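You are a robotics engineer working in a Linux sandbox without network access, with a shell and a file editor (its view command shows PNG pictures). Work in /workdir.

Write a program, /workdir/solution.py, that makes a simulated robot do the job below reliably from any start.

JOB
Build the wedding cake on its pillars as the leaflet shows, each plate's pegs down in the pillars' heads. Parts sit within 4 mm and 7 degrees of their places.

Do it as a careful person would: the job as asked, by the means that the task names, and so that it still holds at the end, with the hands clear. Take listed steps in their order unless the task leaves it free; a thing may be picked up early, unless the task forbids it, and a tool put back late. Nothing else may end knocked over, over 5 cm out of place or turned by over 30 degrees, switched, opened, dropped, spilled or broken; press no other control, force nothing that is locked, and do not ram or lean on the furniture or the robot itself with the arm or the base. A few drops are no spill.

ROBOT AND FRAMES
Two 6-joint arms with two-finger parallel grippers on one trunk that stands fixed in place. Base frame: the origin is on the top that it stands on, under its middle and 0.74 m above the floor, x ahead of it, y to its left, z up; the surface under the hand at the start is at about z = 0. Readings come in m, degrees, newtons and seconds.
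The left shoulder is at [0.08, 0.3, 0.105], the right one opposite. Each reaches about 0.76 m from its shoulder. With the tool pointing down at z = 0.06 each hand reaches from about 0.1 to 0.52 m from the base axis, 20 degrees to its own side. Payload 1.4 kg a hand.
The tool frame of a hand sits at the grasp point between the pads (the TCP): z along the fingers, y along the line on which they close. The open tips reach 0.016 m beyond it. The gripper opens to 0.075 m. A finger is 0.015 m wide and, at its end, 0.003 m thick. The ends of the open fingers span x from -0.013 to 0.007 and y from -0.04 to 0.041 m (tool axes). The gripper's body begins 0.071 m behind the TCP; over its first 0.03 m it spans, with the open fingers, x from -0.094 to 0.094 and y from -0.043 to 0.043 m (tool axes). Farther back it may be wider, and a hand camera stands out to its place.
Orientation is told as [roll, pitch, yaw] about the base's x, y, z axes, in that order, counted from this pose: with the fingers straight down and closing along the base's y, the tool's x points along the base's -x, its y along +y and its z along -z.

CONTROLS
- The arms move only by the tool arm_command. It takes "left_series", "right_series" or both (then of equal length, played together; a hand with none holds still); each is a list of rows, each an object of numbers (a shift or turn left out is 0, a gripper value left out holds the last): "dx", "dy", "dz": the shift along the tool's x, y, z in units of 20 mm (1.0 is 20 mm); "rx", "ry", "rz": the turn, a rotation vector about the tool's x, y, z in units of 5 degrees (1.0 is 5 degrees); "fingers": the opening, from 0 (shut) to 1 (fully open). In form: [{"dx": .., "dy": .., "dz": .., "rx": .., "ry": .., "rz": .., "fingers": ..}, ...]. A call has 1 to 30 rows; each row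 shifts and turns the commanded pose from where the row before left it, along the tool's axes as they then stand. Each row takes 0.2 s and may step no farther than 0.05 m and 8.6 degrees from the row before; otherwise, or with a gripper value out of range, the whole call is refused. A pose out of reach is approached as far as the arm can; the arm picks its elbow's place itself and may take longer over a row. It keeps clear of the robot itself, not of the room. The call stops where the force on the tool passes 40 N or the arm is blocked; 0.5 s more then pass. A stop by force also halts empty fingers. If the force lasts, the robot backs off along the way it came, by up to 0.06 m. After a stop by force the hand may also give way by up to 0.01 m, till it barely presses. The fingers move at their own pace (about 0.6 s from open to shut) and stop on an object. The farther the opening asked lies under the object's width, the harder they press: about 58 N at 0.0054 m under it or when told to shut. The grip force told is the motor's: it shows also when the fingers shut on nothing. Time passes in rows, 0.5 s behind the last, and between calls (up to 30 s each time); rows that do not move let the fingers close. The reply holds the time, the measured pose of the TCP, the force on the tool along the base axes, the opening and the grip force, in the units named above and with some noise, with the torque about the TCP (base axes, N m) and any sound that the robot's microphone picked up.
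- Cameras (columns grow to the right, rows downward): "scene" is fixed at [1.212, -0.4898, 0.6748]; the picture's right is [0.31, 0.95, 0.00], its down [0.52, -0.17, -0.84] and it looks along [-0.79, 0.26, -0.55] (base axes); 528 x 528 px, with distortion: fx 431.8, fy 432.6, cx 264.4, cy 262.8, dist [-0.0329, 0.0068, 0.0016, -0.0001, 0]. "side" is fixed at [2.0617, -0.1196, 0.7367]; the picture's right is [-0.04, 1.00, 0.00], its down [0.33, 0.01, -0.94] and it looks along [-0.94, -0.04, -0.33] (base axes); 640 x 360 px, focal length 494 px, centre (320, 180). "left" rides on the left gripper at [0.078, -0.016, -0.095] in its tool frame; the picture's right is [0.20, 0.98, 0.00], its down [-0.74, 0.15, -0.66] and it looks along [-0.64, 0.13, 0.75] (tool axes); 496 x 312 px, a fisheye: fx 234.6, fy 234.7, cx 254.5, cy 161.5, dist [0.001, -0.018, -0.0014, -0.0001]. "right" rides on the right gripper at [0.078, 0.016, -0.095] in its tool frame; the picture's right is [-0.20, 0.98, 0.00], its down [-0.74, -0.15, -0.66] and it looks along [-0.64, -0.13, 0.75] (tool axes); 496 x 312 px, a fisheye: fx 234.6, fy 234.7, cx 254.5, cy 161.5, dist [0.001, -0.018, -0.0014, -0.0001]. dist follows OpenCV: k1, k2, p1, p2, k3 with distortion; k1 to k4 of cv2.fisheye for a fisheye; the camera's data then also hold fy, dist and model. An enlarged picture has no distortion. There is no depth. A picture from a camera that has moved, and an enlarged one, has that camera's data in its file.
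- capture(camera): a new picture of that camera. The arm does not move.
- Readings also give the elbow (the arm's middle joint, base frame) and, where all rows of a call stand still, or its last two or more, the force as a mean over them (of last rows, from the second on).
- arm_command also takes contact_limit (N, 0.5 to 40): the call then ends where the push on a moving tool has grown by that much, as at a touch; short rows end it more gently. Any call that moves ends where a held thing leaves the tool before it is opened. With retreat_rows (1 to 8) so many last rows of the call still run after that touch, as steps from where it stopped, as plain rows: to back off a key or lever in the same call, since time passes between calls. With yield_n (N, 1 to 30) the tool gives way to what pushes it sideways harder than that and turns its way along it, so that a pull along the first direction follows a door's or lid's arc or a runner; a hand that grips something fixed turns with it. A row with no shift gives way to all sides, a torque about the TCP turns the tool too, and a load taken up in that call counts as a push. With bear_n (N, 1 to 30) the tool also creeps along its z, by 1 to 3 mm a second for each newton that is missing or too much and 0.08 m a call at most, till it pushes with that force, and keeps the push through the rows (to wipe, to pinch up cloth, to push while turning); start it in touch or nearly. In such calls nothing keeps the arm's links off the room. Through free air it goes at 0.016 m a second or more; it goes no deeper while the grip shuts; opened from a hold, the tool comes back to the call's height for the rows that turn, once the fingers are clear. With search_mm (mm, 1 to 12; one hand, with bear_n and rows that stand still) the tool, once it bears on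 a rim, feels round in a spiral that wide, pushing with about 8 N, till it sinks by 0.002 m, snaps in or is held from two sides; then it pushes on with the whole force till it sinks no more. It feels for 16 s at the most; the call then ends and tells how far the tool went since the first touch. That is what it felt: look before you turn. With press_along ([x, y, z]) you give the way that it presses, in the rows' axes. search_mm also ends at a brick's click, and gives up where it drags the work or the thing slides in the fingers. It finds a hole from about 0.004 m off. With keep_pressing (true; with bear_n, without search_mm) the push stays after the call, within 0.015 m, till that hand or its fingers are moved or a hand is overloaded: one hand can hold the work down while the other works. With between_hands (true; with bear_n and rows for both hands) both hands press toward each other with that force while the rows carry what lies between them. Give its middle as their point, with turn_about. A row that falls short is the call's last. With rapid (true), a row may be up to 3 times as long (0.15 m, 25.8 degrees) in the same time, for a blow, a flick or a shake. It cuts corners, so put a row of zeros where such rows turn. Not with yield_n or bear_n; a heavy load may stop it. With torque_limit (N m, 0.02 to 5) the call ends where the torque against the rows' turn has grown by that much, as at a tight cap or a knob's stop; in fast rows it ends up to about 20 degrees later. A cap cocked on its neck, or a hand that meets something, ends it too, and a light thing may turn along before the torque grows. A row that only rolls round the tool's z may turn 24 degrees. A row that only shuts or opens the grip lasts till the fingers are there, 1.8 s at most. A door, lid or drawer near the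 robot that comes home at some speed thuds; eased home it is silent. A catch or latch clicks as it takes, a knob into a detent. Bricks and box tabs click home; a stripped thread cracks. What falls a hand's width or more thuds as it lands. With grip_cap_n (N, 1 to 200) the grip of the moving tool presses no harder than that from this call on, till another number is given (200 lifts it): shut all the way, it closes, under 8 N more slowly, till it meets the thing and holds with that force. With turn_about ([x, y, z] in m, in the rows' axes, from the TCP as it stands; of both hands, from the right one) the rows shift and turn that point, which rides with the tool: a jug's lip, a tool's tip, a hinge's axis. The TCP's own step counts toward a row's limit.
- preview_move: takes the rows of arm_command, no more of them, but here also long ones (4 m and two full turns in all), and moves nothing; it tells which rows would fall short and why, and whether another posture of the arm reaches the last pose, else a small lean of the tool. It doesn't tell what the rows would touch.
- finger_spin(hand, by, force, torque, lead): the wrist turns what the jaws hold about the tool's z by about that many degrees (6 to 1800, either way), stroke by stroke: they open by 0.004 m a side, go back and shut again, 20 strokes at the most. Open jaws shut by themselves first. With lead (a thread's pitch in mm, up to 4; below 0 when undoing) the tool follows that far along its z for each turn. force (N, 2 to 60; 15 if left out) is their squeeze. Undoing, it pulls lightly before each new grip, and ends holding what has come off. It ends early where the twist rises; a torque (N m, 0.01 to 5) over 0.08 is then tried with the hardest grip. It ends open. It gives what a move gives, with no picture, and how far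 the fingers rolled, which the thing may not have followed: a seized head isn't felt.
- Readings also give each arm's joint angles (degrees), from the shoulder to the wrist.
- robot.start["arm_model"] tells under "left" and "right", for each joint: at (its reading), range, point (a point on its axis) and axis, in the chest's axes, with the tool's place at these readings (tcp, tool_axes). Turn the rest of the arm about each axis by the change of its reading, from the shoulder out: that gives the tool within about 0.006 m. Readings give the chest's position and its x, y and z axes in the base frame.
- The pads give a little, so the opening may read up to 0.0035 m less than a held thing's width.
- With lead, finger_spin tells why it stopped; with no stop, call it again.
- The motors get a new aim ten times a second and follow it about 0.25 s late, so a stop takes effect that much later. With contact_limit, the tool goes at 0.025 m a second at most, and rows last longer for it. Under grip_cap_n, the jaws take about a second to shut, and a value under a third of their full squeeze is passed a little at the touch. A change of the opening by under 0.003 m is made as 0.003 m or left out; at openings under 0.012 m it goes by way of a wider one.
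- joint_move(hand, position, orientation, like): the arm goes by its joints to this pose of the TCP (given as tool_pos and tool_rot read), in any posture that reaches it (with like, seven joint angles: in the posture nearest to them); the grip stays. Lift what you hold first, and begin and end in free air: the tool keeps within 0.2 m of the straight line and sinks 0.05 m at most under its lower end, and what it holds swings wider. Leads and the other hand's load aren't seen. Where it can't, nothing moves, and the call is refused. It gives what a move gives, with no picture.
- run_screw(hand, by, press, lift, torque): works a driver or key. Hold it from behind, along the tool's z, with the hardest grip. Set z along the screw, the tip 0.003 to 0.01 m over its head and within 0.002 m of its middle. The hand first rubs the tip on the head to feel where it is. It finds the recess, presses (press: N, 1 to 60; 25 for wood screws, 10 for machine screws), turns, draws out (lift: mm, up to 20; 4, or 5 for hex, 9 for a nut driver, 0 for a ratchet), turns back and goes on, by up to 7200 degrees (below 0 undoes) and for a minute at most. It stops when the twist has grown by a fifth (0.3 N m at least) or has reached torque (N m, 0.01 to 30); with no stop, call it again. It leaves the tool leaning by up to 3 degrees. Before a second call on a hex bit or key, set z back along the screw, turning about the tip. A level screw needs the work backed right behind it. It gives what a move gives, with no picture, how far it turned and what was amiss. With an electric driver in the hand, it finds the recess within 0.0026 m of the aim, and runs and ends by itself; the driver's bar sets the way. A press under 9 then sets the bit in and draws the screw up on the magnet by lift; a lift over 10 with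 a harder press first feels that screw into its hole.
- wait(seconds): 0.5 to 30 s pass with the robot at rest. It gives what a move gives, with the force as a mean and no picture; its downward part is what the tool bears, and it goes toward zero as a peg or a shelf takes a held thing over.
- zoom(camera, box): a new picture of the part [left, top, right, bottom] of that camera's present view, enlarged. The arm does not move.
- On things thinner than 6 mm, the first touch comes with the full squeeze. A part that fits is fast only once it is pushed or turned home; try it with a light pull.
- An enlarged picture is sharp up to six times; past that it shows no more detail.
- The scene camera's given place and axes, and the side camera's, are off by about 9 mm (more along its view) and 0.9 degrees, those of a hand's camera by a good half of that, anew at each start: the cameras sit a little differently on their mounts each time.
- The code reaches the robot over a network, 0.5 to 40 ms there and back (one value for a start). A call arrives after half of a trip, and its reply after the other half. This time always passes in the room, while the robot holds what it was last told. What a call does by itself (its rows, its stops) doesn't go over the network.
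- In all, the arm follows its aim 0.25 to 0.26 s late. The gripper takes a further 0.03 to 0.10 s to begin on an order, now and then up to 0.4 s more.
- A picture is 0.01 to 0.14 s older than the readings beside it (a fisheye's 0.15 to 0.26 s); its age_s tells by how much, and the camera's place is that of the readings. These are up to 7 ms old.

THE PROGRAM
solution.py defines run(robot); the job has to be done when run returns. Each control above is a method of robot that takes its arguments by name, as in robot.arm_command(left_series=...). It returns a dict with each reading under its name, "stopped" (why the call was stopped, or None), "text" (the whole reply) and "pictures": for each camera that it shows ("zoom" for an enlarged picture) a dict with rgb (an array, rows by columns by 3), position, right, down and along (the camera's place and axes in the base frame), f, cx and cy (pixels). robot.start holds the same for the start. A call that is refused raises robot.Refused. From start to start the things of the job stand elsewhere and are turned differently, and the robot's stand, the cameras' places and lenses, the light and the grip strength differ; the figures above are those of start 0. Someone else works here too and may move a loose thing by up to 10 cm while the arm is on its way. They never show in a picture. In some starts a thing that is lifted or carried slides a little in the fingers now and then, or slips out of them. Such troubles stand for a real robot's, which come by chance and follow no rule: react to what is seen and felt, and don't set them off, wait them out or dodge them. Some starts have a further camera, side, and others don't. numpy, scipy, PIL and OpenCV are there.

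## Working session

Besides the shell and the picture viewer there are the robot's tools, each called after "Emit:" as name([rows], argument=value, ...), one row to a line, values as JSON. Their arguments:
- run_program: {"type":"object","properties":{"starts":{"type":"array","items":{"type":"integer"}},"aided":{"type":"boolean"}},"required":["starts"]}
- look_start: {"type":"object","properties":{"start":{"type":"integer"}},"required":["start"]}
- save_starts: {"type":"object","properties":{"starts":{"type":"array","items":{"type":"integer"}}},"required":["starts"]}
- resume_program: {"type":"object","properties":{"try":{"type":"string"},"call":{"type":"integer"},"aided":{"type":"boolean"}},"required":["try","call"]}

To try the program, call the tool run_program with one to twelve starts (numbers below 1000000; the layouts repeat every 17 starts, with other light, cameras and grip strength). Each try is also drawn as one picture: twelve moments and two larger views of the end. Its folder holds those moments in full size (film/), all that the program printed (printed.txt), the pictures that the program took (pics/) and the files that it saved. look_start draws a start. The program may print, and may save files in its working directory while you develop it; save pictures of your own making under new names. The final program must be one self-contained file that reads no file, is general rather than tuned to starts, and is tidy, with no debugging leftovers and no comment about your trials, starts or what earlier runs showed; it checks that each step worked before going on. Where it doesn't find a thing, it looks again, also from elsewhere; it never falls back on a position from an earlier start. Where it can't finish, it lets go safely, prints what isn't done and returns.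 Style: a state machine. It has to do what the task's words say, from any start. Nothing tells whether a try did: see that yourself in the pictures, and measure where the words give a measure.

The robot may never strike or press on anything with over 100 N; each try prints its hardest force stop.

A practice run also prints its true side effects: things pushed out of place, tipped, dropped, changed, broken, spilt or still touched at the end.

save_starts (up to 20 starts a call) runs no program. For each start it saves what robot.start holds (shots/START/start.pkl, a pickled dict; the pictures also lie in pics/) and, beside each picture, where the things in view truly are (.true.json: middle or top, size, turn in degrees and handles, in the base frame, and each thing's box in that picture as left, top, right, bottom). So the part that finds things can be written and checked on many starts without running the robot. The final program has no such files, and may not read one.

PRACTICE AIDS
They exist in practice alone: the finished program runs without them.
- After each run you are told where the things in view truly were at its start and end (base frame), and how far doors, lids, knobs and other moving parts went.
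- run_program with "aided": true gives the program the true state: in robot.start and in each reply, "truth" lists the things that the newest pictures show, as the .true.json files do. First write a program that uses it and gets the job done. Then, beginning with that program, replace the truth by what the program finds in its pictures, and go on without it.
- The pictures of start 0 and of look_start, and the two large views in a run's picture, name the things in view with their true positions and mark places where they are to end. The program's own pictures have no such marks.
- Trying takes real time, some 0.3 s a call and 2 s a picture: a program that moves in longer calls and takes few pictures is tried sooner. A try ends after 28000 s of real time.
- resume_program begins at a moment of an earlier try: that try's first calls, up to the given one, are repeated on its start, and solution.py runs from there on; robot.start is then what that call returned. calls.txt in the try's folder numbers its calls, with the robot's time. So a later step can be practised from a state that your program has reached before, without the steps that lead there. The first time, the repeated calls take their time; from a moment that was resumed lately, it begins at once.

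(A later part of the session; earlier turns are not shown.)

```bash
cd /workdir; grep -H "left the tool" runs/*/printed.txt | cut -c1-150; for r in 019_start46 022_start72; do echo == $r; cat runs/$r/printed.txt | cut -c1-170 | head -20; ls runs/$r | head -30 | tr '\n' ' '; grep -n -i "pinch\|left the\|trouble" runs/$r/log.txt | cut -c1-220 | head -30; done
```

```text
runs/017_start19/printed.txt:Trouble in PICK: the left arm stopped: stopped in row 4 (left hand): the held thing left the tool; the commanded pose is 
runs/017_start28/printed.txt:Trouble in SEAT: the right arm stopped: stopped in row 8 (right hand): the held thing left the tool; the commanded pose i
runs/019_start46/printed.txt:Trouble in PINCH: the right arm stopped: stopped in row 24 (right hand): the held thing left the tool; the commanded pose
runs/020_start46/printed.txt:the right arm stopped: stopped in row 4 (right hand): the held thing left the tool; the commanded pose is now the measure
runs/022_start72/printed.txt:Trouble in PINCH: the right arm stopped: stopped in row 22 (right hand): the held thing left the tool; the commanded pose
runs/027_start1017/printed.txt:Trouble in PINCH: the right arm stopped: stopped in row 24 (right hand): the held thing left the tool; the commanded po
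== 019_start46
Trouble in PINCH: the right arm stopped: stopped in row 24 (right hand): the held thing left the tool; the commanded pose is now the measured one.
Trouble in SEEK: the top tier is not to be seen.
Trouble in SEEK: the top tier is not to be seen.
Trouble in SEEK: the top tier is not to be seen.
Trouble in SEEK: the top tier is not to be seen.
Trouble in SEEK: the top tier is not to be seen.
Trouble in SEEK: the top tier is not to be seen.
Trouble in SEEK: the top tier is not to be seen.
Trouble in SEEK: the top tier is not to be seen.
Trouble in SEEK: the top tier is not to be seen.
Trouble in SEEK: the top tier is not to be seen.
Not done: top tier, heart topper.
001_begin_bottom_tier_scene.jpg 002_begin_middle_tier_scene.jpg 003_begin_top_tier_scene.jpg 004_begin_leaflet_scene.jpg 005_survey_pillar_block_scene.jpg 006_survey_trimmings_block_scene.jpg 007_survey_trimmings_block_scene.jpg 008_survey_trimmings_block_scene.jpg 009_survey_trimmings_block_scene.jpg 010_survey_trimmings_block_scene.jpg 011_survey_trimmings_block_scene.jpg 012_calibrate_bottom_tier_right.jpg 013_calibrate_fingers.jpg 014_calibrate_bottom_tier_right.jpg 015_calibrate_fingers.jpg 016_calibrate_bottom_tier_right.jpg 017_calibrate_fingers.jpg 018_calibrate_bottom_tier_right.jpg 019_calibrate_bottom_tier_right.jpg 020_calibrate_bottom_tier_right.jpg 021_calibrate_bottom_tier_right.jpg 022_calibrate_bottom_tier_right.jpg 023_calibrate_bottom_tier_scene.jpg 024_calibrate_bottom_tier_left.jpg 025_calibrate_fingers.jpg 026_calibrate_bottom_tier_left.jpg 027_calibrate_fingers.jpg 028_calibrate_bottom_tier_left.jpg 029_calibrate_fingers.jpg 030_calibrate_bottom_tier_left.jpg 345:    PLAN PINCH 5.1 slope 30.0 head 52.0 up 0.9 (np.float64(0.0), np.float64(0.13))
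346:== pinch 4 t 349.1 cpu 78
354:   076_pinch_middle_tier_right s=0.87 n=372 sh=0.98 [ 586.3 -272.7    1.4] yaw 133.1 lean 0.53 d [-1.6 -0.8  1.4] [-0.53 -0.07  0.07]  
358:   077_pinch_middle_tier_right s=0.89 n=335 sh=0.87 [ 586.5 -273.     1. ] yaw 133.2 lean 0.53 d [ 0.2 -0.3 -0.4] [ 0.01 -0.04  0.01]  
379:   078_pinch_middle_tier_right s=0.72 n=185 sh=0.77 [ 593.9 -267.9  128.2] yaw 129.8 lean 2.40 d [6.  3.1 1.8] [-1.06  0.46 -3.36]  inhand [ 52.2 -16.8  72.7]
650:    PLAN PINCH 5.2 slope 30.0 head -28.0 up 0.9 (np.float64(0.0), np.float64(0.13))
651:== pinch 8 t 648.2 cpu 121
659:   118_pinch_top_tier_right s=0.90 n=253 sh=1.00 [ 488.8 -451.4    1.7] yaw 131.8 lean 0.55 d [0.6 0.6 1.7] [-0.51  0.19  0.34]  
663:   119_pinch_top_tier_right s=0.88 n=218 sh=0.84 [ 489.4 -450.7    1. ] yaw 131.9 lean 0.58 d [ 0.6  0.7 -0.7] [0.   0.08 0.17]  
681:!! TROUBLE pinch the right arm stopped: stopped in row 24 (right hand): the held thing left the tool; the commanded pose is now the measured one
717:!! TROUBLE seek the top tier is not to be seen
751:!! TROUBLE seek the top tier is not to be seen
785:!! TROUBLE seek the top tier is not to be seen
819:!! TROUBLE seek the top tier is not to be seen
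853:!! TROUBLE seek the top tier is not to be seen
887:!! TROUBLE seek the top tier is not to be seen
921:!! TROUBLE seek the top tier is not to be seen
955:!! TROUBLE seek the top tier is not to be seen
989:!! TROUBLE seek the top tier is not to be seen
1023:!! TROUBLE seek the top tier is not to be seen
== 022_start72
Trouble in SEAT: injected drop.
Trouble in PINCH: the right arm stopped: stopped in row 22 (right hand): the held thing left the tool; the commanded pose is now the measured one.
Trouble in CHECK: the top tier does not sit in its place.
The cake is built.
001_begin_bottom_tier_scene.jpg 002_begin_middle_tier_scene.jpg 003_begin_top_tier_scene.jpg 004_begin_leaflet_scene.jpg 005_survey_pillar_block_scene.jpg 006_survey_trimmings_block_scene.jpg 007_survey_trimmings_block_scene.jpg 008_calibrate_bottom_tier_right.jpg 009_calibrate_fingers.jpg 010_calibrate_bottom_tier_right.jpg 011_calibrate_fingers.jpg 012_calibrate_bottom_tier_right.jpg 013_calibrate_fingers.jpg 014_calibrate_bottom_tier_right.jpg 015_calibrate_bottom_tier_right.jpg 016_calibrate_bottom_tier_right.jpg 017_calibrate_bottom_tier_right.jpg 018_calibrate_bottom_tier_right.jpg 019_calibrate_bottom_tier_scene.jpg 020_calibrate_bottom_tier_left.jpg 021_calibrate_fingers.jpg 022_calibrate_bottom_tier_left.jpg 023_calibrate_fingers.jpg 024_calibrate_bottom_tier_left.jpg 025_calibrate_fingers.jpg 026_calibrate_bottom_tier_left.jpg 027_calibrate_bottom_tier_left.jpg 028_calibrate_bottom_tier_left.jpg 029_calibrate_bottom_tier_left.jpg 030_calibrate_bottom_tier_left.jpg 285:!! TROUBLE seat injected drop
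720:    PLAN PINCH 5.4 slope 30.0 head -28.0 up 0.9 (np.float64(0.0), np.float64(0.13))
721:== pinch 4 t 693.5 cpu 207
729:   221_pinch_middle_tier_right s=0.89 n=356 sh=0.93 [ 639.2 -312.2   -2.3] yaw 134.2 lean 0.31 d [-0.2 -0.1 -2.3] [0.17 0.26 0.13] TRUE [-7. 21. -3.] yaw 135.0 tilt 0 
735:   222_pinch_middle_tier_right s=0.86 n=285 sh=0.74 [ 639.6 -312.5   -3.1] yaw 134.3 lean 0.35 d [ 0.4 -0.3 -0.8] [-0.03  0.06  0.1 ] TRUE [-6. 20. -4.] yaw 135.0 tilt 0 
755:   223_pinch_middle_tier_right s=0.88 n=154 sh=0.69 [ 636.3 -308.7   94.4] yaw 135.9 lean 7.40 d [0.9 2.6 2.3] [-0.39  0.65  1.6 ] TRUE [-4. 20. -0.] yaw 137.0 tilt 7 inhand [ 57.6 -16.1  65.9]
1016:    PLAN PINCH 5.8 slope 30.0 head -40.0 up 0.9 (np.float64(0.0), np.float64(0.13))
1017:== pinch 8 t 973.1 cpu 239
1022:   263_pinch_top_tier_right s=0.89 n=187 sh=0.73 [ 515.9 -421.2   -1.8] yaw 133.9 lean 0.28 d [-0.3 -1.1 -1.8] [0.1  0.27 1.19] TRUE [-9. 23. -2.] yaw 134.0 tilt 0 
1028:   264_pinch_top_tier_right s=0.89 n=190 sh=0.73 [ 516.7 -421.2   -2.7] yaw 133.3 lean 0.39 d [ 0.9  0.  -0.9] [ 0.15  0.04 -0.54] TRUE [-8. 23. -3.] yaw 134.0 tilt 0 
1050:!! TROUBLE pinch the right arm stopped: stopped in row 22 (right hand): the held thing left the tool; the commanded pose is now the measured one
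1195:!! TROUBLE check the top tier does not sit in its place
```

```bash
cd /workdir; sed -n 650,690p runs/019_start46/log.txt | cut -c1-230; echo; cat runs/020_start46/printed.txt | cut -c1-230; echo; sed -n 1016,1075p runs/022_start72/log.txt | cut -c1-230
```

```text
    PLAN PINCH 5.2 slope 30.0 head -28.0 up 0.9 (np.float64(0.0), np.float64(0.13))
== pinch 8 t 648.2 cpu 121
    route right 1 [-32. -18. 152. -17.  89.  89.]
      play16 18 right t 654.0 p [ 411.  -452.6  108.7] read-cmd [ 0.1 -1.8 -0. ] [-0.04  0.19  0.43] F [4.9, -2.3, 0.3] T [-0.04, -0.04, -0.1] w 0.02 0.0 
      play1  right t 655.3 p [ 410.7 -450.9  107. ] read-cmd [-0.1 -1.9 -1.7] [0.44 0.08 0.47] F [0.3, -1.8, 0.8] T [0.0, 0.07, 0.02] w 0.02 0.0 
      play1  right t 656.0 p [ 410.3 -451.4  109.5] read-cmd [-0.8 -2.4 -0.5] [ 0.27 -0.06  0.09] F [-1.7, 1.9, -3.3] T [-0.05, -0.08, -0.07] w 0.02 0.0 
      play1  right t 656.8 p [ 411.1 -449.9  108. ] read-cmd [-0.6 -1.4 -1.1] [ 0.4  -0.14  0.14] F [0.0, -0.7, 1.5] T [-0.02, 0.01, 0.01] w 0.02 0.1 
      play1  right t 657.5 p [ 410.9 -450.8  108.7] read-cmd [-0.7 -1.4 -0.9] [ 0.48 -0.24 -0.01] F [0.4, 0.1, -1.3] T [-0.01, -0.02, -0.01] w 0.02 0.1 
      play1  right t 658.2 p [ 411.  -450.9  108.7] read-cmd [-0.6 -1.5 -0.9] [ 0.48 -0.24 -0.01] F [1.5, 0.6, -1.8] T [-0.03, -0.03, 0.01] w 0.02 0.1 
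   118_pinch_top_tier_right s=0.90 n=253 sh=1.00 [ 488.8 -451.4    1.7] yaw 131.8 lean 0.55 d [0.6 0.6 1.7] [-0.51  0.19  0.34]  
      play8  right t 660.5 p [ 411.8 -450.1   51.1] read-cmd [-0.  -0.9 -0.1] [ 0.33 -0.2   0.22] F [-0.2, -1.3, 3.4] T [0.07, 0.08, 0.06] w 0.02 0.0 
      play1  right t 661.2 p [ 411.6 -450.1   50. ] read-cmd [ 0.1 -0.7 -0.4] [ 0.28 -0.09  0.39] F [3.6, -2.6, -2.7] T [0.01, -0.05, 0.05] w 0.02 0.0 
      play1  right t 662.0 p [ 411.6 -450.2   50. ] read-cmd [ 0.1 -0.8 -0.4] [ 0.28 -0.09  0.39] F [1.4, -0.5, 0.2] T [-0.02, 0.01, 0.01] w 0.02 0.1 
   119_pinch_top_tier_right s=0.88 n=218 sh=0.84 [ 489.4 -450.7    1. ] yaw 131.9 lean 0.58 d [ 0.6  0.7 -0.7] [0.   0.08 0.17]  
      play3  right t 663.3 p [ 411.8 -449.4   32.2] read-cmd [-0.2 -0.5  0.3] [0.09 0.1  0.32] F [-0.5, -0.8, 3.8] T [0.0, 0.12, 0.05] w 0.02 0.0 
      play1  right t 664.0 p [ 411.4 -449.    31. ] read-cmd [-0.8  0.1 -0.4] [0.32 0.26 0.28] F [-0.6, 0.0, 1.2] T [-0.05, 0.01, -0.01] w 0.02 0.0 
      play1  right t 664.7 p [ 412.5 -450.2   25. ] read-cmd [-0.5 -0.5  0.1] [0.29 0.13 0.31] F [-0.4, 0.4, 2.0] T [-0.01, 0.08, 0.01] w 0.02 0.0 
      play1  right t 665.5 p [ 412.5 -450.1   25. ] read-cmd [-0.2 -0.9  0.5] [0.27 0.04 0.33] F [-0.2, 0.3, 2.3] T [0.0, 0.03, -0.03] w 0.02 0.0 
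      play1  right t 666.2 p [ 411.4 -449.8   23.7] read-cmd [-0.9 -1.  -0.4] [0.29 0.03 0.26] F [0.0, 0.9, 2.3] T [0.02, 0.05, 0.01] w 0.02 0.1 
      play1  right t 666.9 p [ 412.2 -448.6   24.1] read-cmd [-0.8  0.  -0.7] [0.22 0.05 0.31] F [-0.2, -0.9, -0.7] T [-0.02, -0.03, 0.01] w 0.02 0.1 
      play4  right t 668.2 p [ 414.4 -450.2   19.2] read-cmd [ 1.3 -1.4  4.5] [-0.3  -1.03  0.41] F [-3.5, 0.8, 5.4] T [0.02, 0.12, -0.03] w 0.02 0.1 
      play2  right t 669.1 p [ 413.1 -448.6   24.1] read-cmd [ 0.1  0.  -0.7] [ 0.31 -0.    0.31] F [1.2, -1.3, -5.1] T [-0.05, -0.09, 0.0] w 0.02 0.1 
      play1  right t 669.9 p [ 415.9 -452.    21.7] read-cmd [-0.5  0.  -0.8] [ 0.46 -0.01  0.24] F [-1.6, 1.9, 1.7] T [0.03, 0.05, 0.01] w 0.02 0.1 
      play1  right t 670.6 p [ 415.9 -452.    21.7] read-cmd [-1.1 -0.  -0.8] [ 0.57 -0.01  0.2 ] F [-1.9, 1.8, 0.9] T [0.01, 0.05, -0.03] w 0.02 0.0 
      play2  right t 671.5 p [ 424.  -455.6   23.2] read-cmd [-0.7  0.2  0.7] [ 0.44 -0.29  0.23] F [-2.1, 1.5, 1.6] T [-0.04, -0.05, 0.0] w 0.02 0.1 
      play1  right t 672.2 p [ 424.2 -456.2   21.5] read-cmd [-0.  -0.4  0.3] [ 0.54 -0.15  0.25] F [-2.2, 1.5, 2.2] T [0.07, 0.03, 0.02] w 0.02 0.0 
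      play1  right t 672.9 p [ 430.6 -459.8   22. ] read-cmd [-0.  -0.6  0.5] [ 0.56 -0.17  0.29] F [-3.3, 1.1, 2.2] T [0.02, -0.06, 0.04] w 0.02 0.0 
      play3  right t 674.1 p [ 436.3 -461.8   19.5] read-cmd [ 2.  -0.9  3.4] [ 0.03 -0.9   0.12] F [-6.5, 0.5, 7.5] T [0.04, 0.17, 0.04] w 0.02 0.0 
      play1  right t 674.8 p [ 435.  -462.    19.6] read-cmd [ 2.7 -1.5  3.6] [-0.25 -1.21  0.12] F [2.1, -0.7, 0.4] T [-0.02, 0.1, -0.03] w 0.02 0.1 
      play3 0 right t 676.1 p [ 443.7 -467.3   39. ] read-cmd [10.6 -6.4 23.6] [-1.33 -5.92 -0.54] F [1.9, -0.4, 4.1] T [-0.04, -0.31, -0.09] w 0.0043 57.1 
      play24  right t 683.0 p [ 431.5 -461.6  148.8] read-cmd [0. 0. 0.] [0. 0. 0.] F [1.3, -0.7, 0.8] T [0.0, 0.03, -0.02] w 0.0 43.6 
!! TROUBLE pinch the right arm stopped: stopped in row 24 (right hand): the held thing left the tool; the commanded pose is now the measured one
== recover 8 t 683.0 cpu 122
      play3 18 right t 684.3 p [ 431.4 -461.7  147.7] read-cmd [-0.1 -0.1 -1.1] [0.05 0.09 0.  ] F [-0.4, 0.9, 1.3] T [0.03, -0.01, 0.0] w 0.0181 0.0 
      play3 24 left t 685.5 p [327.5 296.  431.3] read-cmd [ 1.1 -0.1  0.9] [-0.08 -0.2   0.12] F [-0.8, -0.8, -1.5] T [0.01, -0.03, 0.06] w 0.0238 0.1 
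== survey 8 t 685.5 cpu 122
    route right 1 [  0. -20.  70.  65.  90.   0.]
      play17  right t 689.5 p [ 342.6 -300.   400.6] read-cmd [ 0.5 -1.2 -1.7] [ 0.21  0.1  -0.15] F [1.3, -0.7, -2.6] T [0.06, -0.07, 0.0] w 0.0181 0.1 
== choose 8 t 689.5 cpu 123
== seek 8 t 689.5 cpu 123
   123_seek_top_tier_scene s=0.11 n=265 sh=1.00 [ 353.5 -131.5  190.5] yaw 140.1 lean 2.20   

4 677.4 [ 0.422 -0.464  0.057] 0.0041 57.0 [([0.493, -0.448, 0.041], 135.0, 23)]
8 678.8 [ 0.418 -0.462  0.064] 0.0041 57.4 [([0.488, -0.445, 0.046], 134.0, 23)]
12 680.2 [ 0.42  -0.462  0.087] 0.0041 57.3 [([0.49, -0.447, 0.071], 135.0, 19)]
16 681.6 [ 0.418 -0.462  0.107] 0.0041 57.1 [([0.49, -0.446, 0.094], 135.0, 15)]
20 682.9 [ 0.419 -0.463  0.128] 0.0041 56.7 [([0.491, -0.448, 0.118], 135.0, 10)]
the right arm stopped: stopped in row 4 (right hand): the held thing left the tool; the commanded pose is now the measured one
24 685.4 [ 0.42  -0.464  0.155] 0.0 44.1 [([0.61, -0.425, 0.031], 15.0, 180)]
28 686.8 [ 0.436 -0.455  0.172] 0.0 44.0 [([0.61, -0.425, 0.031], 15.0, 180)]
32 688.1 [ 0.452 -0.446  0.183] 0.0 44.1 [([0.61, -0.425, 0.031], 15.0, 180)]
36 689.4 [ 0.468 -0.439  0.195] 0.0 43.6 [([0.61, -0.425, 0.031], 15.0, 180)]
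40 690.8 [ 0.483 -0.431  0.208] 0.0 43.9 [([0.61, -0.425, 0.031], 15.0, 180)]
44 692.1 [ 0.499 -0.422  0.219] 0.0 43.5 [([0.61, -0.425, 0.031], 15.0, 180)]
48 693.4 [ 0.515 -0.415  0.232] 0.0 44.3 [([0.61, -0.425, 0.031], 15.0, 180)]

    PLAN PINCH 5.8 slope 30.0 head -40.0 up 0.9 (np.float64(0.0), np.float64(0.13))
== pinch 8 t 973.1 cpu 239
    route right 2 [ -9.  -4. 141. -11. 114. 107.]
      play21 18 right t 979.8 p [ 456.4 -369.   109.5] read-cmd [ 1.9 -0.6  0.9] [-0.07 -0.03  0.08] F [-0.1, 0.4, 2.8] T [0.01, 0.1, -0.01] w 0.0186 0.2 
      play1  right t 981.0 p [ 454.5 -368.1  108.1] read-cmd [ 1.8 -0.2  0.4] [-0.15  0.08  0.17] F [1.9, 0.0, 0.4] T [0.0, 0.0, 0.04] w 0.0186 0.0 
      play1  right t 981.7 p [ 454.5 -368.   108.1] read-cmd [ 1.8 -0.1  0.4] [-0.15  0.08  0.17] F [2.5, -1.8, -1.1] T [0.04, 0.04, 0.03] w 0.0186 0.1 
   263_pinch_top_tier_right s=0.89 n=187 sh=0.73 [ 515.9 -421.2   -1.8] yaw 133.9 lean 0.28 d [-0.3 -1.1 -1.8] [0.1  0.27 1.19] TRUE [-9. 23. -2.] yaw 134.0 tilt 0 
      play8  right t 984.2 p [ 452.5 -370.3   48.3] read-cmd [-0.  -1.1  2. ] [-0.23  0.03  0.05] F [0.1, 1.3, 3.7] T [0.02, 0.11, -0.06] w 0.0186 0.0 
      play1  right t 985.0 p [ 453.1 -369.6   46.4] read-cmd [-1.  -1.2  1.5] [-0.29  0.14 -0.04] F [-2.1, 0.3, 1.0] T [-0.03, 0.01, 0.0] w 0.0186 0.1 
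      play1  right t 985.7 p [ 453.9 -369.1   47. ] read-cmd [-1.2 -0.8  1.8] [-0.34  0.06  0.08] F [-2.7, -0.6, 0.7] T [0.02, -0.01, 0.03] w 0.0186 0.1 
      play1  right t 986.4 p [ 454.8 -368.8   46.3] read-cmd [-0.6 -0.1  1.2] [-0.41  0.17  0.14] F [-2.7, 0.4, 1.1] T [-0.04, 0.08, 0.06] w 0.0186 0.1 
      play1  right t 987.2 p [ 454.7 -368.7   46.4] read-cmd [-0.7 -0.1  1.3] [-0.41  0.17  0.04] F [-2.0, -0.1, 0.4] T [-0.02, 0.03, 0.01] w 0.0186 0.0 
   264_pinch_top_tier_right s=0.89 n=190 sh=0.73 [ 516.7 -421.2   -2.7] yaw 133.3 lean 0.39 d [ 0.9  0.  -0.9] [ 0.15  0.04 -0.54] TRUE [-8. 23. -3.] yaw 134.0 tilt 0 
      play3  right t 988.5 p [ 456.  -369.8   28.3] read-cmd [ 0.1 -0.6  1.8] [-0.06  0.16  0.02] F [0.4, 0.5, 4.2] T [0.0, 0.09, -0.05] w 0.0186 0.0 
      play1  right t 989.2 p [ 455.8 -368.8   27.7] read-cmd [0.6 0.1 1.5] [-0.   -0.08  0.1 ] F [-0.9, -0.4, 1.5] T [0.01, 0.08, 0.05] w 0.0186 0.0 
      play1  right t 990.0 p [ 455.3 -370.1   21.6] read-cmd [ 0.8 -0.5  2.3] [-0.14 -0.22  0.18] F [-0.6, 0.7, 2.3] T [0.03, 0.09, 0.02] w 0.0186 0.1 
      play1  right t 990.7 p [ 454.8 -369.    20.3] read-cmd [ 0.5 -0.   1.6] [-0.32 -0.25  0.24] F [0.3, -0.7, 1.9] T [0.01, 0.03, 0.02] w 0.0186 0.2 
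      play1  right t 991.5 p [ 455.4 -369.7   19.5] read-cmd [ 0.7 -0.4  0.3] [-0.25  0.29  0.  ] F [0.3, -0.1, -2.3] T [-0.03, -0.03, 0.02] w 0.0186 0.0 
      play1  right t 992.2 p [ 455.1 -370.5   21.5] read-cmd [ 0.7 -1.3  1.1] [-0.11  0.03 -0.15] F [1.3, 0.2, -1.5] T [-0.04, -0.03, 0.02] w 0.0186 0.0 
      play4  right t 993.6 p [ 456.5 -370.4   15.8] read-cmd [ 2.2 -1.3  5.4] [-0.18 -0.56 -0.17] F [-2.4, 0.3, 4.1] T [0.03, 0.1, -0.02] w 0.0182 0.0 
      play2  right t 994.5 p [ 455.5 -370.5   22.4] read-cmd [ 1.1 -1.3  2. ] [-0.09 -0.12 -0.16] F [1.1, 0.5, -3.0] T [-0.04, -0.05, -0.02] w 0.0186 0.0 
      play1  right t 995.2 p [ 457.4 -371.8   17.7] read-cmd [-0.5 -0.5  1.4] [ 0.11 -0.13 -0.08] F [-1.7, 1.5, 2.3] T [-0.01, 0.07, -0.06] w 0.0186 0.1 
      play1  right t 996.0 p [ 460.  -372.9   19.8] read-cmd [ 0.8 -0.8  2.9] [-0.09 -0.25 -0.13] F [-1.8, -0.2, 1.1] T [0.02, -0.05, -0.01] w 0.0186 0.1 
      play1  right t 996.7 p [ 464.3 -378.6   17.5] read-cmd [ 0.1 -1.6  2.1] [-0.26 -0.06 -0.26] F [-2.2, 0.8, 1.4] T [0.01, 0.01, -0.03] w 0.0186 0.1 
      play1  right t 997.5 p [ 466.  -377.3   18.2] read-cmd [ 1.  -1.   2.1] [-0.09 -0.04  0.16] F [-1.9, 0.9, -0.2] T [-0.05, -0.04, -0.01] w 0.0186 0.0 
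      play1  right t 998.2 p [ 472.  -383.3   18.9] read-cmd [ 1.9 -1.3  2.7] [-0.02 -0.15 -0.08] F [-3.3, 1.0, 1.9] T [-0.01, -0.07, -0.04] w 0.0186 0.0 
      play1  right t 999.0 p [ 471.8 -381.8   17.8] read-cmd [ 2.3 -0.1  2.1] [ 0.02 -0.09 -0.04] F [-0.7, 1.0, 1.5] T [0.01, 0.01, 0.03] w 0.0186 0.0 
      play1  right t 999.7 p [ 471.1 -383.6   17.8] read-cmd [ 2.2 -0.9  1.6] [ 0.06 -0.08 -0.27] F [1.7, -0.9, -0.6] T [-0.02, 0.0, -0.02] w 0.0186 0.1 
      play1  right t 1000.5 p [ 470.4 -382.4   17.2] read-cmd [ 1.3 -0.2  0.5] [ 0.16  0.02 -0.03] F [1.4, -0.1, -1.3] T [0.02, 0.03, -0.04] w 0.0186 0.0 
      play3  right t 1001.6 p [ 474.  -385.3   15.5] read-cmd [1.1 0.  2.7] [-0.13 -0.56  0.12] F [-6.7, 2.3, 5.1] T [0.0, 0.0, -0.04] w 0.0182 0.0 
      play1  right t 1002.4 p [ 474.4 -385.7   15.9] read-cmd [ 1.2 -0.1  3.1] [-0.13 -0.55  0.02] F [-3.7, 2.9, 2.2] T [0.0, -0.03, -0.08] w 0.0182 0.0 
   ## truth moved top cake tier (array([ 0.528, -0.446,  0.031]), 134.0) -> [ 0.543 -0.457  0.039] 133.0 tilt 20 t 1003.7
      play3 0 right t 1003.7 p [ 485.5 -392.    40.8] read-cmd [13.1 -6.2 28. ] [-0.96 -7.05 -1.05] F [-0.4, 1.3, 4.9] T [-0.26, -0.31, -0.01] w 0.0046 56.9 
      play24  right t 1009.9 p [ 472.8 -382.7  130.8] read-cmd [0. 0. 0.] [0. 0. 0.] F [0.1, 0.5, 0.7] T [0.03, -0.04, -0.01] w 0.0 39.1 
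!! TROUBLE pinch the right arm stopped: stopped in row 22 (right hand): the held thing left the tool; the commanded pose is now the measured one
== recover 8 t 1009.9 cpu 240
      play3 18 right t 1011.4 p [ 472.8 -382.8  130.8] read-cmd [ 0.  -0.1  0. ] [ 0.08 -0.06 -0.  ] F [-0.5, 0.2, -0.6] T [0.0, 0.03, 0.01] w 0.0179 0.0 
      play3  right t 1012.5 p [ 454.7 -367.5  130.9] read-cmd [ 1.  -0.9  0.1] [-0.07  0.16  0.1 ] F [2.5, -0.9, -1.7] T [0.0, 0.07, 0.05] w 0.0179 0.1 
      play2  right t 1013.5 p [ 453.5 -366.9  150.6] read-cmd [ 0.9 -1.1 -0. ] [-0.19  0.26  0.2 ] F [1.2, 0.3, -5.3] T [-0.02, -0.09, -0.01] w 0.0179 0.0 
      play3  right t 1014.6 p [ 453.2 -366.2  171.4] read-cmd [ 0.6 -0.6  0.6] [-0.05  0.05  0.  ] F [0.9, 0.7, -1.6] T [0.05, 0.0, -0.06] w 0.0179 0.1 
      play2  right t 1015.6 p [ 453.3 -366.5  188.7] read-cmd [ 0.2 -0.5 -1.5] [ 0.08 -0.15 -0.3 ] F [0.7, 0.5, -4.2] T [-0.01, -0.12, -0.02] w 0.0179 0.0 
      play3 24 left t 1016.7 p [347.7 324.6 410.4] read-cmd [ 1.2 -1.3  0.5] [-0.09  0.2  -0.08] F [0.4, -0.5, -0.4] T [0.01, -0.03, 0.05] w 0.0239 0.0 
== survey 8 t 1016.7 cpu 240
    route right 1 [  0. -20.  70.  65.  90.   0.]
      play16  right t 1020.6 p [ 325.7 -279.2  423.6] read-cmd [ 0.5 -1.8  2.1] [ 0.08 -0.2  -0.02] F [0.7, -1.2, 1.0] T [0.08, 0.02, 0.0] w 0.0179 0.1 
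== choose 8 t 1020.6 cpu 241
== seek 8 t 1020.6 cpu 241
   268_seek_top_tier_scene s=0.14 n=274 sh=1.00 [ 402.2 -143.   199.7] yaw 123.8 lean 4.58  TRUE [-218.  371.  200.] yaw -30.0 tilt 180 
   269_seek_top_tier_scene s=0.29 n=265 sh=1.00 [ 609.3 -490.    34.3] yaw -35.2 lean 0.14  TRUE [-10.  22.  34.] yaw -30.0 tilt 180 
   270_seek_top_tier_scene s=0.71 n=14 sh=0.05 [223.3  15.3   0.1] yaw -56.0 lean 0.71  TRUE [-396.  527.    0.] yaw -30.0 tilt 180 
   271_seek_top_tier_scene s=0.15 n=263 sh=1.00 [ 597.1 -502.9   -8.4] yaw 8.5 lean 2.29  TRUE [-22.   8.  -8.] yaw -30.0 tilt 180 
   272_seek_top_tier_scene s=0.71 n=282 sh=1.00 [ 608.2 -490.1   60.9] yaw -31.5 lean 179.61  TRUE [-11.  22.  -1.] yaw -30.0 tilt 180 
   273_seek_top_tier_scene s=0.17 n=272 sh=1.00 [ 631.8 -507.9   65.1] yaw -3.3 lean 176.69  TRUE [11.  5.  3.] yaw -30.0 tilt 180 
   274_seek_top_tier_scene s=0.50 n=10 sh=0.03 [203.2   5.7  60.2] yaw 40.0 lean 179.45  TRUE [-416.  518.   -2.] yaw -30.0 tilt 180 
   275_seek_top_tier_scene s=0.20 n=193 sh=1.00 [ 646.  -491.3   62.3] yaw -89.6 lean 113.56  TRUE [-1. 20. 19.] yaw -30.0 tilt 180 
   276_seek_top_tier_scene s=0.58 n=19 sh=0.10 [256.  -23.9  59. ] yaw -115.0 lean 113.93  TRUE [-380.  511.   15.] yaw -30.0 tilt 180 
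   277_seek_top_tier_scene s=0.23 n=246 sh=1.00 [ 252.4 -348.8   46.5] yaw -161.2 lean 110.67  TRUE [-388.  183.    5.] yaw -30.0 tilt 180 
== survey 8 t 1020.6 cpu 261
== choose 8 t 1020.6 cpu 262
== retake 8 t 1020.6 cpu 262
```

```bash
cd /workdir; cat runs/020_start46/solution.py | tail -40; cat dev/mk.sh; cat dev/trace.py | head -120; grep -h "inhand" runs/02[1-6]*/log.txt | grep pinch_ | sed 's/.*pinch_//' | cut -c1-200 | sort | awk '{print}' | head -70
```

```text
# ---- dev hooks
import json as _json, pickle as _pickle, time as _time
from PIL import Image as _Image
np.set_printoptions(precision=4,suppress=True,linewidth=200)
_LOG=open('log.txt','w')
def log(*a): print(*a,file=_LOG); _LOG.flush()
def save(name,view,arm=None,truth=None):
    _Image.fromarray(view.image.astype(np.uint8)).save(name+'.png')
    d=dict(f=view.focal,cx=view.centre[0]+.5,cy=view.centre[1]+.5,pose=view.pose.tolist(),truth=truth)
    if arm: d.update(tool=arm.pose.tolist(),reading=arm.reading.tolist(),opening=arm.opening,errors=arm.calibration.errors.tolist())
    _json.dump(d,open(name+'.json','w'))
def overlay(view,items,scale=1):
    im=cv2.resize(view.image.astype(np.uint8),None,fx=scale,fy=scale,interpolation=cv2.INTER_CUBIC)
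    for shape,pose in items:
        e=view.visible(shape,pose)
        if len(e.points):
            for u in view.trace(e,pose)[0]: cv2.circle(im,(int(((u[0]+.5)*scale-.5)*16),int(((u[1]+.5)*scale-.5)*16)),12,(255,0,0),-1,cv2.LINE_AA,4)
    return im
def fmt(T): return f'{np.round(origin(T)*1e3,1)} yaw {np.degrees(yaw_of(T)):.1f} lean {np.degrees(lean_of(T)):.2f}'
def diff(A,B):
    return f'{np.round((origin(A)-origin(B))*1e3,1)} {np.round(np.degrees(Rotation.from_matrix(A[:3,:3]@B[:3,:3].T).as_rotvec()),2)}'
def show(arm,tag=''):
    r=arm.link.reply;s=arm.side; log(tag,s,'t',r['time'],'p',np.round(origin(arm.pose)*1e3,1),'read-cmd',diff(arm.reading,arm.command),'F',r[s+'_force'],'T',r[s+'_torque'],'w',r[s+'_grip_width'],r[s+'_finger_force'],r['stopped'] or '')

def run(robot):
    class A(Arm):
        def __init__(s,link,side):
            s.link,s.side=link,side;s.command=s.reading;s.wide=.02
    link=Link(robot);arm=A(link,'right')
    r=arm.reading
    arm.command=frame(origin(r)-np.array([10.6,-6.4,23.6])*MM,rot(-np.radians([-1.33,-5.92,-0.54]))@r[:3,:3])
    way=list(lifting(arm.command,0,.13,np.linspace(0,1,25)[1:]))
    way+=[frame([.004*k,0.002*k,0.003*k])@way[-1] for k in range(1,25)]
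    for i in range(0,48,4):
        try: arm.play(way[i:i+4])
        except Trouble as e: print(e)
        r=link.call('zoom',camera='scene',box=[100,180,330,410]);t=[t for t in r['truth'] if 'top cake' in t['name']]
        _Image.fromarray(r['pictures']['zoom']['rgb']).save(f'p{i:02d}.jpg')
        print(i+4,r['time'],origin(arm.reading).round(3),arm.opening,r['right_finger_force'],[(x['centre'],x['yaw'],x['tilt']) for x in t])
#!/bin/bash
cd /workdir; cat src/[a-z]_*.py dev/devhooks.py $(for f in "$@"; do echo dev/$f.py; done) > solution.py; python3 -m py_compile solution.py

_N=[0];_ST=[''];_J=[None];_TR={}
def _tname(k): return k.name.replace(' tier',' cake tier').replace(' pillar',' cake pillar')
def _wrap(cls,name,after):
    f=getattr(cls,name)
    def g(*a,**k):
        r=f(*a,**k);after(r,*a,**k);return r
    setattr(cls,name,g)
def _pic(tag,view,shape,pose):
    _N[0]+=1;n=f'{_N[0]:03d}_{_ST[0]}_{tag}'.replace(' ','_');_Image.fromarray(overlay(view,[(shape,pose)])).save(n+'.jpg',quality=85)
    if KEEP or _ST[0] in('seek','face_front'): _pickle.dump((view.image.astype(np.uint8),view.focal,view.centre,view.pose,[(type(s).__name__,tuple(s)) for s in view.solids],pose),open(n+'.pkl','wb'))
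    return n
KEEP=False
def _truth(thing,pose):
    c=[t for t in _J[0].eyes.link.reply.get('truth',[]) if t['name']==_tname(thing.kind)]
    if not c: return ''
    m=origin(pose@frame(thing.kind.middle));t=min(c,key=lambda t:norm(np.array(t['centre'])-m))
    return f"TRUE {np.round((m-t['centre'])*1e3)} yaw {t['yaw']} tilt {t['tilt']}"
def _measured(r,w,thing,arm,*a,**k):
    v,F=r;n=_pic(thing.kind.name+'_'+(arm.side if arm else 'scene'),v,w.shape(thing),F.pose)
    log('  ',n,f's={F.support:.2f} n={F.count} sh={F.shown:.2f}',fmt(F.pose),'' if thing.root.local is None else 'd '+diff(F.pose,thing.pose),_truth(thing,F.pose),('inhand %s'%np.round(origin(inv(arm.pose)@F.pose)*1e3,1)) if arm and thing.carrier is arm else '')
_wrap(World,'measure',_measured);_wrap(World,'measure_held',_measured)
def _added(r,c,view,found,target=None):
    if target is None: log('    fingers',_pic('fingers',view,finger_edges(.075),found.pose),round(found.support,2),np.round(c.errors[:6]*1e3,1))
_wrap(Calibration,'add',_added)
_play=Arm.play
def _p(s,commands,opening=None,**o):
    try: _play(s,commands,opening,**o)
    finally:
        if VERBOSE or s.link.reply['stopped'] or 'sound' in s.link.reply['text'] or 'heard' in s.link.reply['text']: show(s,f'      play{len(commands)} {"" if opening is None else round(opening*1e3)}')
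        if s.link.reply['stopped'] or 'thud' in s.link.reply['text']: log(s.link.reply['text'])
VERBOSE=True
Arm.play=_p
def _state(name):
    f=getattr(Job,name)
    def g(s):
        _J[0]=s;_ST[0]=name;t0=_time.process_time();log('==',name,len(s.done),'t',s.eyes.link.reply['time'],'cpu',round(t0))
        try: return f(s)
        except Trouble as e:
            log('!! TROUBLE',name,e)
            for c in ('scene','left','right'):
                r=s.eyes.link.robot.capture(camera=c);_N[0]+=1;_Image.fromarray(r['pictures'][c]['rgb']).save(f'{_N[0]:03d}_TROUBLE_{c}.jpg');_watch(r)
            raise
    setattr(Job,name,g)
for _s in State:
    if _s is not State.END: _state(_s.name.lower())
_wrap(Pilot,'route',lambda r,p,*a:log('    route',p.arm.side,len(r),np.degrees(r[-1]).round()))
_wrap(Job,'clear_way',lambda r,J:log('    PLAN',r.name,round(J.plan.cost,1),'slope',np.degrees(np.arcsin(-J.plan.tool[2,2])).round(),'head',np.degrees(np.arctan2(J.plan.tool[1,2],J.plan.tool[0,2])).round(),'up',J.plan.tool[2,1].round(1),J.plan[-2:] if r is State.PINCH else (J.plan.thing.kind.name,J.plan.distance)))
_SEEN={}
def _watch(r):
    T=r.get('truth') or []
    for t in T:
        k=t['name'];c=np.array(t['centre'])
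        if 'pillar' in k and 'block' not in k: continue
        if k in _SEEN and norm(c-_SEEN[k][0])>.004 and not any(_tname(x.kind)==k and x.carrier in _J[0].arms for x in _J[0].world.things): log('   ## truth moved',k,_SEEN[k],'->',c,t['yaw'],'tilt',t['tilt'],'t',r.get('time'))
        _SEEN[k]=(c,t['yaw'])
_wrap(Link,'call',lambda r,*a,**k:_watch(r))
_wrap(World,'unmoved',lambda r,w,t,v:r or log('   not unmoved',t.kind.name))

_wrap(World,'by_pegs',lambda r,*a:a[-2].kind is TOP and log('    pegs',[(round(f.support,2),f.count) for f in (fit(a[-3],TOP.peg_edges,p,np.multiply(SEATED,.2),(4,3,2)) for p in (a[-1],a[-1]@turn(Z,60*DEG)))]))
World.by_pegs=staticmethod(World.by_pegs)
_pp=plan_pick
def plan_pick(*a):
    r=_pp(*a);log('    PICK',r.pilot.arm.side,round(r.cost,1),'hold',r.hold[:2],'spin',np.degrees(r.spin).round(),'tilt',180-np.degrees(lean_of(r.grip)).round(),'loose',r.thing.carrier is None);return r
_pt=plan_turn
def plan_turn(*a):
    r=_pt(*a);log('    TURN',r.pilot.arm.side,round(r.cost,1),'spin',np.degrees(r.spin).round(),'tilt',180-np.degrees(lean_of(r.grip)).round());return r
_hunt=World.hunt
def _h(w,part,arm,near):
    _view=w.view;first=[]
    def v(*a):
        r=_view(*a)
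        if not first:
            first.append(1);_N[0]+=1;n=f'{_N[0]:03d}_HUNT_{arm.side if arm else "scene"}';_Image.fromarray(r.image.astype(np.uint8)).save(n+'.jpg',quality=90)
            T=[t for t in w.eyes.link.reply.get('truth',[]) if t['name']==_tname(part.kind)]
            _pickle.dump(dict(view=(r.image.astype(np.uint8),r.focal,r.centre,r.pose,[(type(s).__name__,tuple(s)) for s in r.arms]),things=[(t.local if t.carrier not in _J[0].arms else None,w.things.index(t.carrier) if t.carrier in w.things else None) for t in w.things],part=w.things.index(part),near=near,truth=T),open(n+'.pkl','wb'))
            log('   ',n,near.round(3),[(t['centre'],t['yaw'],t['tilt']) for t in T if t['tilt']>3])
        return r
    w.view=v
    try: F=_hunt(w,part,arm,near)
    finally: del w.view
    log("    hunt merit",round(F[1].merit,2),fmt(F[1].pose));return F
World.hunt=_h

_pr=plan_retake
def plan_retake(*a):
    r=_pr(*a);log('    RETAKE',r.pilot.arm.side,round(r.cost,1),'slope',np.degrees(apart(r.grip,r.sloped)[1]).round(),fmt(a[-1].pose));return r

_bs=best_seat
def best_seat(pilot,step,thing,grip,opening):
    r=_bs(pilot,step,thing,grip,opening)
    if _ST[0] in('seat','stow'):
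        log('    SEATCOST',round(r[0],1),'tilt',180-np.degrees(lean_of(grip)).round(1),'grip',fmt(grip),None if r[1] is None else np.degrees(yaw_of(r[1])).round())
        if thing.kind is HEART: _dump(f'state_{_N[0]:03d}_{_ST[0]}')
    return r
def _dump(n):
    J=_J[0];w=J.world
    _pickle.dump(dict(reply={k:v for k,v in J.eyes.link.reply.items() if k!='pictures'},errors=[a.calibration.errors for a in J.arms],wide=[a.wide for a in J.arms],ground=w.ground,scene=J.eyes.scene,done=[w.things.index(t) for t in J.done],
      things=[(t.local,w.things.index(t.carrier) if t.carrier in w.things else None if t.carrier is None else t.carrier.side,t.lost_at) for t in w.things]),open(n+'.pkl','wb'))
_psd=plan_set_down
def plan_set_down(*a):
    _dump(f'state_{_N[0]:03d}_setdown');r=_psd(*a);log('    SETDOWN',fmt(r[0]));return r
_pp2=plan_pick
def plan_pick(*a):
    if a[1].kind is HEART: _dump(f'state_{_N[0]:03d}_pick')
    return _pp2(*a)
middle_tier_right s=0.66 n=178 sh=0.75 [ 591.4 -269.1  130.2] yaw 130.2 lean 2.08 d [4.  1.8 2.5] [-0.57  0.72 -2.92] TRUE [ 4.  0. -0.] yaw 130.0 tilt 1 inhand [ 53.  -16.1  70.4]
middle_tier_right s=0.73 n=219 sh=0.86 [ 607.3 -296.3  108.1] yaw 134.4 lean 5.68 d [4.1 2.1 1.3] [-0.67  1.34 -1.41] TRUE [-1. -2. -1.] yaw 134.0 tilt 5 inhand [ 37.3 -17.   84.3]
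middle_tier_right s=0.74 n=138 sh=0.63 [ 580.7 -286.4  107.4] yaw 144.7 lean 5.89 d [-2.2  6.4  1.9] [-0.28  0.9   4.65] TRUE [-17. -17.   1.] yaw 144.0 tilt 5 inhand [ 61.5 -16.7  64.6]
middle_tier_right s=0.79 n=143 sh=0.63 [ 591.3 -282.7  110.8] yaw 135.2 lean 4.43 d [-2.8  4.   2.4] [-0.5   0.4   2.09] TRUE [ -6. -10.   1.] yaw 134.0 tilt 4 inhand [ 59.6 -16.3  64.4]
middle_tier_right s=0.80 n=133 sh=0.61 [ 589.4 -282.2  103.9] yaw 139.0 lean 5.51 d [-3.1  7.2  1.1] [-0.49  0.84  4.2 ] TRUE [-11.  11.  -1.] yaw 140.0 tilt 5 inhand [ 62.2 -17.6  63.3]
middle_tier_right s=0.80 n=149 sh=0.66 [ 598.6 -268.4  100.7] yaw 135.8 lean 6.48 d [-2.3  7.9  1.2] [-0.02  1.39  5.49] TRUE [-11.   5.   2.] yaw 136.0 tilt 7 inhand [ 62.6 -17.4  63. ]
middle_tier_right s=0.81 n=147 sh=0.64 [ 599.4 -263.1  108.9] yaw 143.8 lean 5.16 d [-4.5  8.3  2.1] [-0.13  0.97  4.79] TRUE [5. 5. 1.] yaw 144.0 tilt 5 inhand [ 63.6 -16.6  62.4]
middle_tier_right s=0.81 n=167 sh=0.68 [ 614.8 -351.5   97.9] yaw 140.1 lean 7.74 d [3.3 1.1 1. ] [0.2 1.2 1.4] TRUE [-19. -15.   2.] yaw 140.0 tilt 8 inhand [ 57.5 -17.2  68.8]
middle_tier_right s=0.82 n=153 sh=0.65 [ 600.7 -264.9  107.7] yaw 142.7 lean 5.73 d [-3.1  8.1  2.4] [-0.06  1.15  3.95] TRUE [6. 6. 2.] yaw 143.0 tilt 5 inhand [ 63.3 -16.2  63.7]
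middle_tier_right s=0.83 n=160 sh=0.69 [ 592.7 -275.1  126. ] yaw 129.6 lean 2.66 d [4.4 3.9 1.1] [-1.06  0.39 -2.82] TRUE [ 3. -8. -1.] yaw 129.0 tilt 2 inhand [ 54.1 -17.4  72.3]
middle_tier_right s=0.84 n=132 sh=0.61 [ 635.1 -303.3  104.9] yaw 138.2 lean 5.31 d [-3.1  6.2  3.5] [0.04 0.57 3.56] TRUE [ 10. -14.   2.] yaw 137.0 tilt 5 inhand [ 61.4 -15.2  63.6]
middle_tier_right s=0.84 n=134 sh=0.61 [ 593.  -280.7  107.7] yaw 138.8 lean 5.00 d [-1.   7.4  0.8] [-0.42  0.5   3.73] TRUE [-11.   9.  -1.] yaw 140.0 tilt 5 inhand [ 62.4 -17.7  65.4]
middle_tier_right s=0.88 n=154 sh=0.69 [ 636.3 -308.7   94.4] yaw 135.9 lean 7.40 d [0.9 2.6 2.3] [-0.39  0.65  1.6 ] TRUE [-4. 20. -0.] yaw 137.0 tilt 7 inhand [ 57.6 -16.1  65.9]
middle_tier_right s=0.89 n=144 sh=0.64 [ 610.6 -346.9   98.7] yaw 140.9 lean 7.21 d [3.2 1.3 2.2] [0.21 1.02 0.83] TRUE [-5. -6.  3.] yaw 141.0 tilt 7 inhand [ 57.7 -16.   68.4]
middle_tier_right s=0.89 n=159 sh=0.68 [ 639.3 -326.3   99.4] yaw 136.1 lean 6.57 d [1.4 2.8 2.5] [0.19 0.74 1.06] TRUE [0. 3. 1.] yaw 137.0 tilt 6 inhand [ 58.  -15.9  66.3]
middle_tier_right s=0.90 n=180 sh=0.78 [ 653.5 -329.7  126.6] yaw 142.5 lean 2.01 d [2.9 1.4 3.1] [-0.54  0.33 -1.02] TRUE [-10.  -3.   2.] yaw 141.0 tilt 1 inhand [ 54.5 -15.4  69.7]
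middle_tier_right s=0.91 n=146 sh=0.63 [ 610.2 -283.7  104.2] yaw 131.9 lean 7.21 d [3.1 1.3 2.4] [0.18 1.19 1.56] TRUE [-6. -2.  3.] yaw 132.0 tilt 7 inhand [ 57.6 -15.8  68.3]
middle_tier_right s=0.91 n=187 sh=0.80 [ 654.4 -330.6  127.4] yaw 141.9 lean 2.11 d [3.3 1.6 2.7] [-0.5   0.61 -1.53] TRUE [-11.  -4.   2.] yaw 140.0 tilt 1 inhand [ 54.5 -15.8  70.1]
middle_tier_right s=0.94 n=169 sh=0.71 [ 621.2 -290.8  112.7] yaw 142.6 lean 2.76 d [6.5 6.  0.5] [-1.45  0.46 -3.07] TRUE [-14. -15.  -1.] yaw 142.0 tilt 2 inhand [ 54.4 -18.   75.3]
top_tier_right s=0.75 n=263 sh=0.85 [ 488.4 -422.2  127.7] yaw 121.0 lean 1.05 d [ 5.3 -1.4  2.5] [ 0.27 -0.69 -1.  ] TRUE [-7. -3.  1.] yaw 122.0 tilt 2 inhand [-0.9 15.9 63.8]
top_tier_right s=0.78 n=203 sh=0.84 [ 495.1 -464.4  124. ] yaw 133.0 lean 2.10 d [ 2.6 -4.9  3.7] [-0.49 -0.12 -1.75] TRUE [-18. -16.  -0.] yaw 132.0 tilt 2 inhand [ -2.2 -14.7  63.5]
top_tier_right s=0.80 n=290 sh=0.96 [ 555.1 -439.6  126.4] yaw 106.8 lean 0.73 d [-3.8 -7.   3.1] [ 0.1  -0.76 -6.18] TRUE [4. 4. 1.] yaw 107.0 tilt 1 inhand [43.2 15.4 46.6]
top_tier_right s=0.81 n=194 sh=0.82 [ 522.4 -443.   163.7] yaw 132.7 lean 1.97 d [ 4.5 -3.5  3.7] [ 0.57 -0.29  0.1 ] TRUE [-1.  5. -0.] yaw 133.0 tilt 1 inhand [  0.1 -14.7  64. ]
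top_tier_right s=0.82 n=185 sh=0.85 [ 512.3 -454.1  124.3] yaw 132.2 lean 2.14 d [ 3.8 -4.8  4.2] [-0.1  -0.41 -0.81] TRUE [-5. -5.  1.] yaw 132.0 tilt 2 inhand [ -1.3 -14.2  64.3]
top_tier_right s=0.82 n=187 sh=0.89 [ 490.7 -443.5  124.1] yaw 137.3 lean 2.65 d [2.5 8.7 4.3] [ 1.88 -0.48  6.39] TRUE [8. 1. 1.] yaw 136.0 tilt 3 inhand [ 44.1 -14.3  44.7]
top_tier_right s=0.82 n=285 sh=0.94 [ 480.  -580.4  126.2] yaw 144.0 lean 0.59 d [ 1.5 -3.8  3.4] [-0.32 -0.37  2.45] TRUE [-12. -14.  -1.] yaw 144.0 tilt 1 inhand [34.2 15.1 50.6]
top_tier_right s=0.82 n=290 sh=0.96 [ 550.2 -439.   128.1] yaw 105.2 lean 0.65 d [-6.7 -6.2  3.4] [-0.01 -0.76 -7.74] TRUE [4. 5. 1.] yaw 105.0 tilt 1 inhand [43.9 15.2 43.7]
top_tier_right s=0.82 n=291 sh=0.96 [ 591.2 -472.3  121. ] yaw 105.5 lean 1.35 d [-1.4 -5.5  2.3] [ 0.05 -0.77 -4.01] TRUE [ 13. -14.  -0.] yaw 104.0 tilt 2 inhand [41.  16.2 47.2]
top_tier_right s=0.84 n=287 sh=0.95 [ 527.1 -449.9  131.2] yaw 123.0 lean 1.13 d [-7.6 -5.3  4.3] [-0.1  -0.32 -7.8 ] TRUE [-14.  11.   0.] yaw 124.0 tilt 2 inhand [43.5 14.3 42.3]
top_tier_right s=0.84 n=288 sh=0.95 [ 525.  -448.9  128.3] yaw 122.8 lean 0.59 d [-8.  -6.2  3.9] [-0.08 -0.74 -8.16] TRUE [-14.  12.  -1.] yaw 123.0 tilt 1 inhand [44.4 14.8 42.5]
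top_tier_right s=0.85 n=187 sh=0.90 [ 490.5 -448.2  123.7] yaw 136.5 lean 2.50 d [2.9 7.7 3.4] [ 1.31 -0.12  6.14] TRUE [ 7. -8.  2.] yaw 136.0 tilt 2 inhand [ 43.4 -15.1  45.5]
top_tier_right s=0.85 n=214 sh=0.95 [ 530.4 -410.7  118.8] yaw 124.9 lean 6.68 d [ 6.8  8.1 -2.1] [-2.4   4.41  1.17] TRUE [-11.   5.   1.] yaw 125.0 tilt 6 inhand [ 45.  -20.4  51.1]
top_tier_right s=0.86 n=291 sh=0.96 [ 560.6 -476.7  123.7] yaw 121.4 lean 0.86 d [-6.7 -6.6  3. ] [-0.02 -0.89 -7.37] TRUE [-4. -8.  1.] yaw 121.0 tilt 1 inhand [44.1 15.7 43.3]
top_tier_right s=0.88 n=203 sh=0.93 [ 556.1 -415.5  124.3] yaw 141.7 lean 2.75 d [1.2 7.8 2.9] [0.22 0.72 7.11] TRUE [14.  7.  0.] yaw 141.0 tilt 2 inhand [ 43.1 -15.7  45.6]
top_tier_right s=0.89 n=264 sh=0.86 [ 425.1 -415.4  170.6] yaw 136.6 lean 0.51 d [ 2.9 -3.3  3.4] [ 0.12 -0.82  1.24] TRUE [12.  7.  2.] yaw 137.0 tilt 1 inhand [ 1.  15.1 62.7]
```

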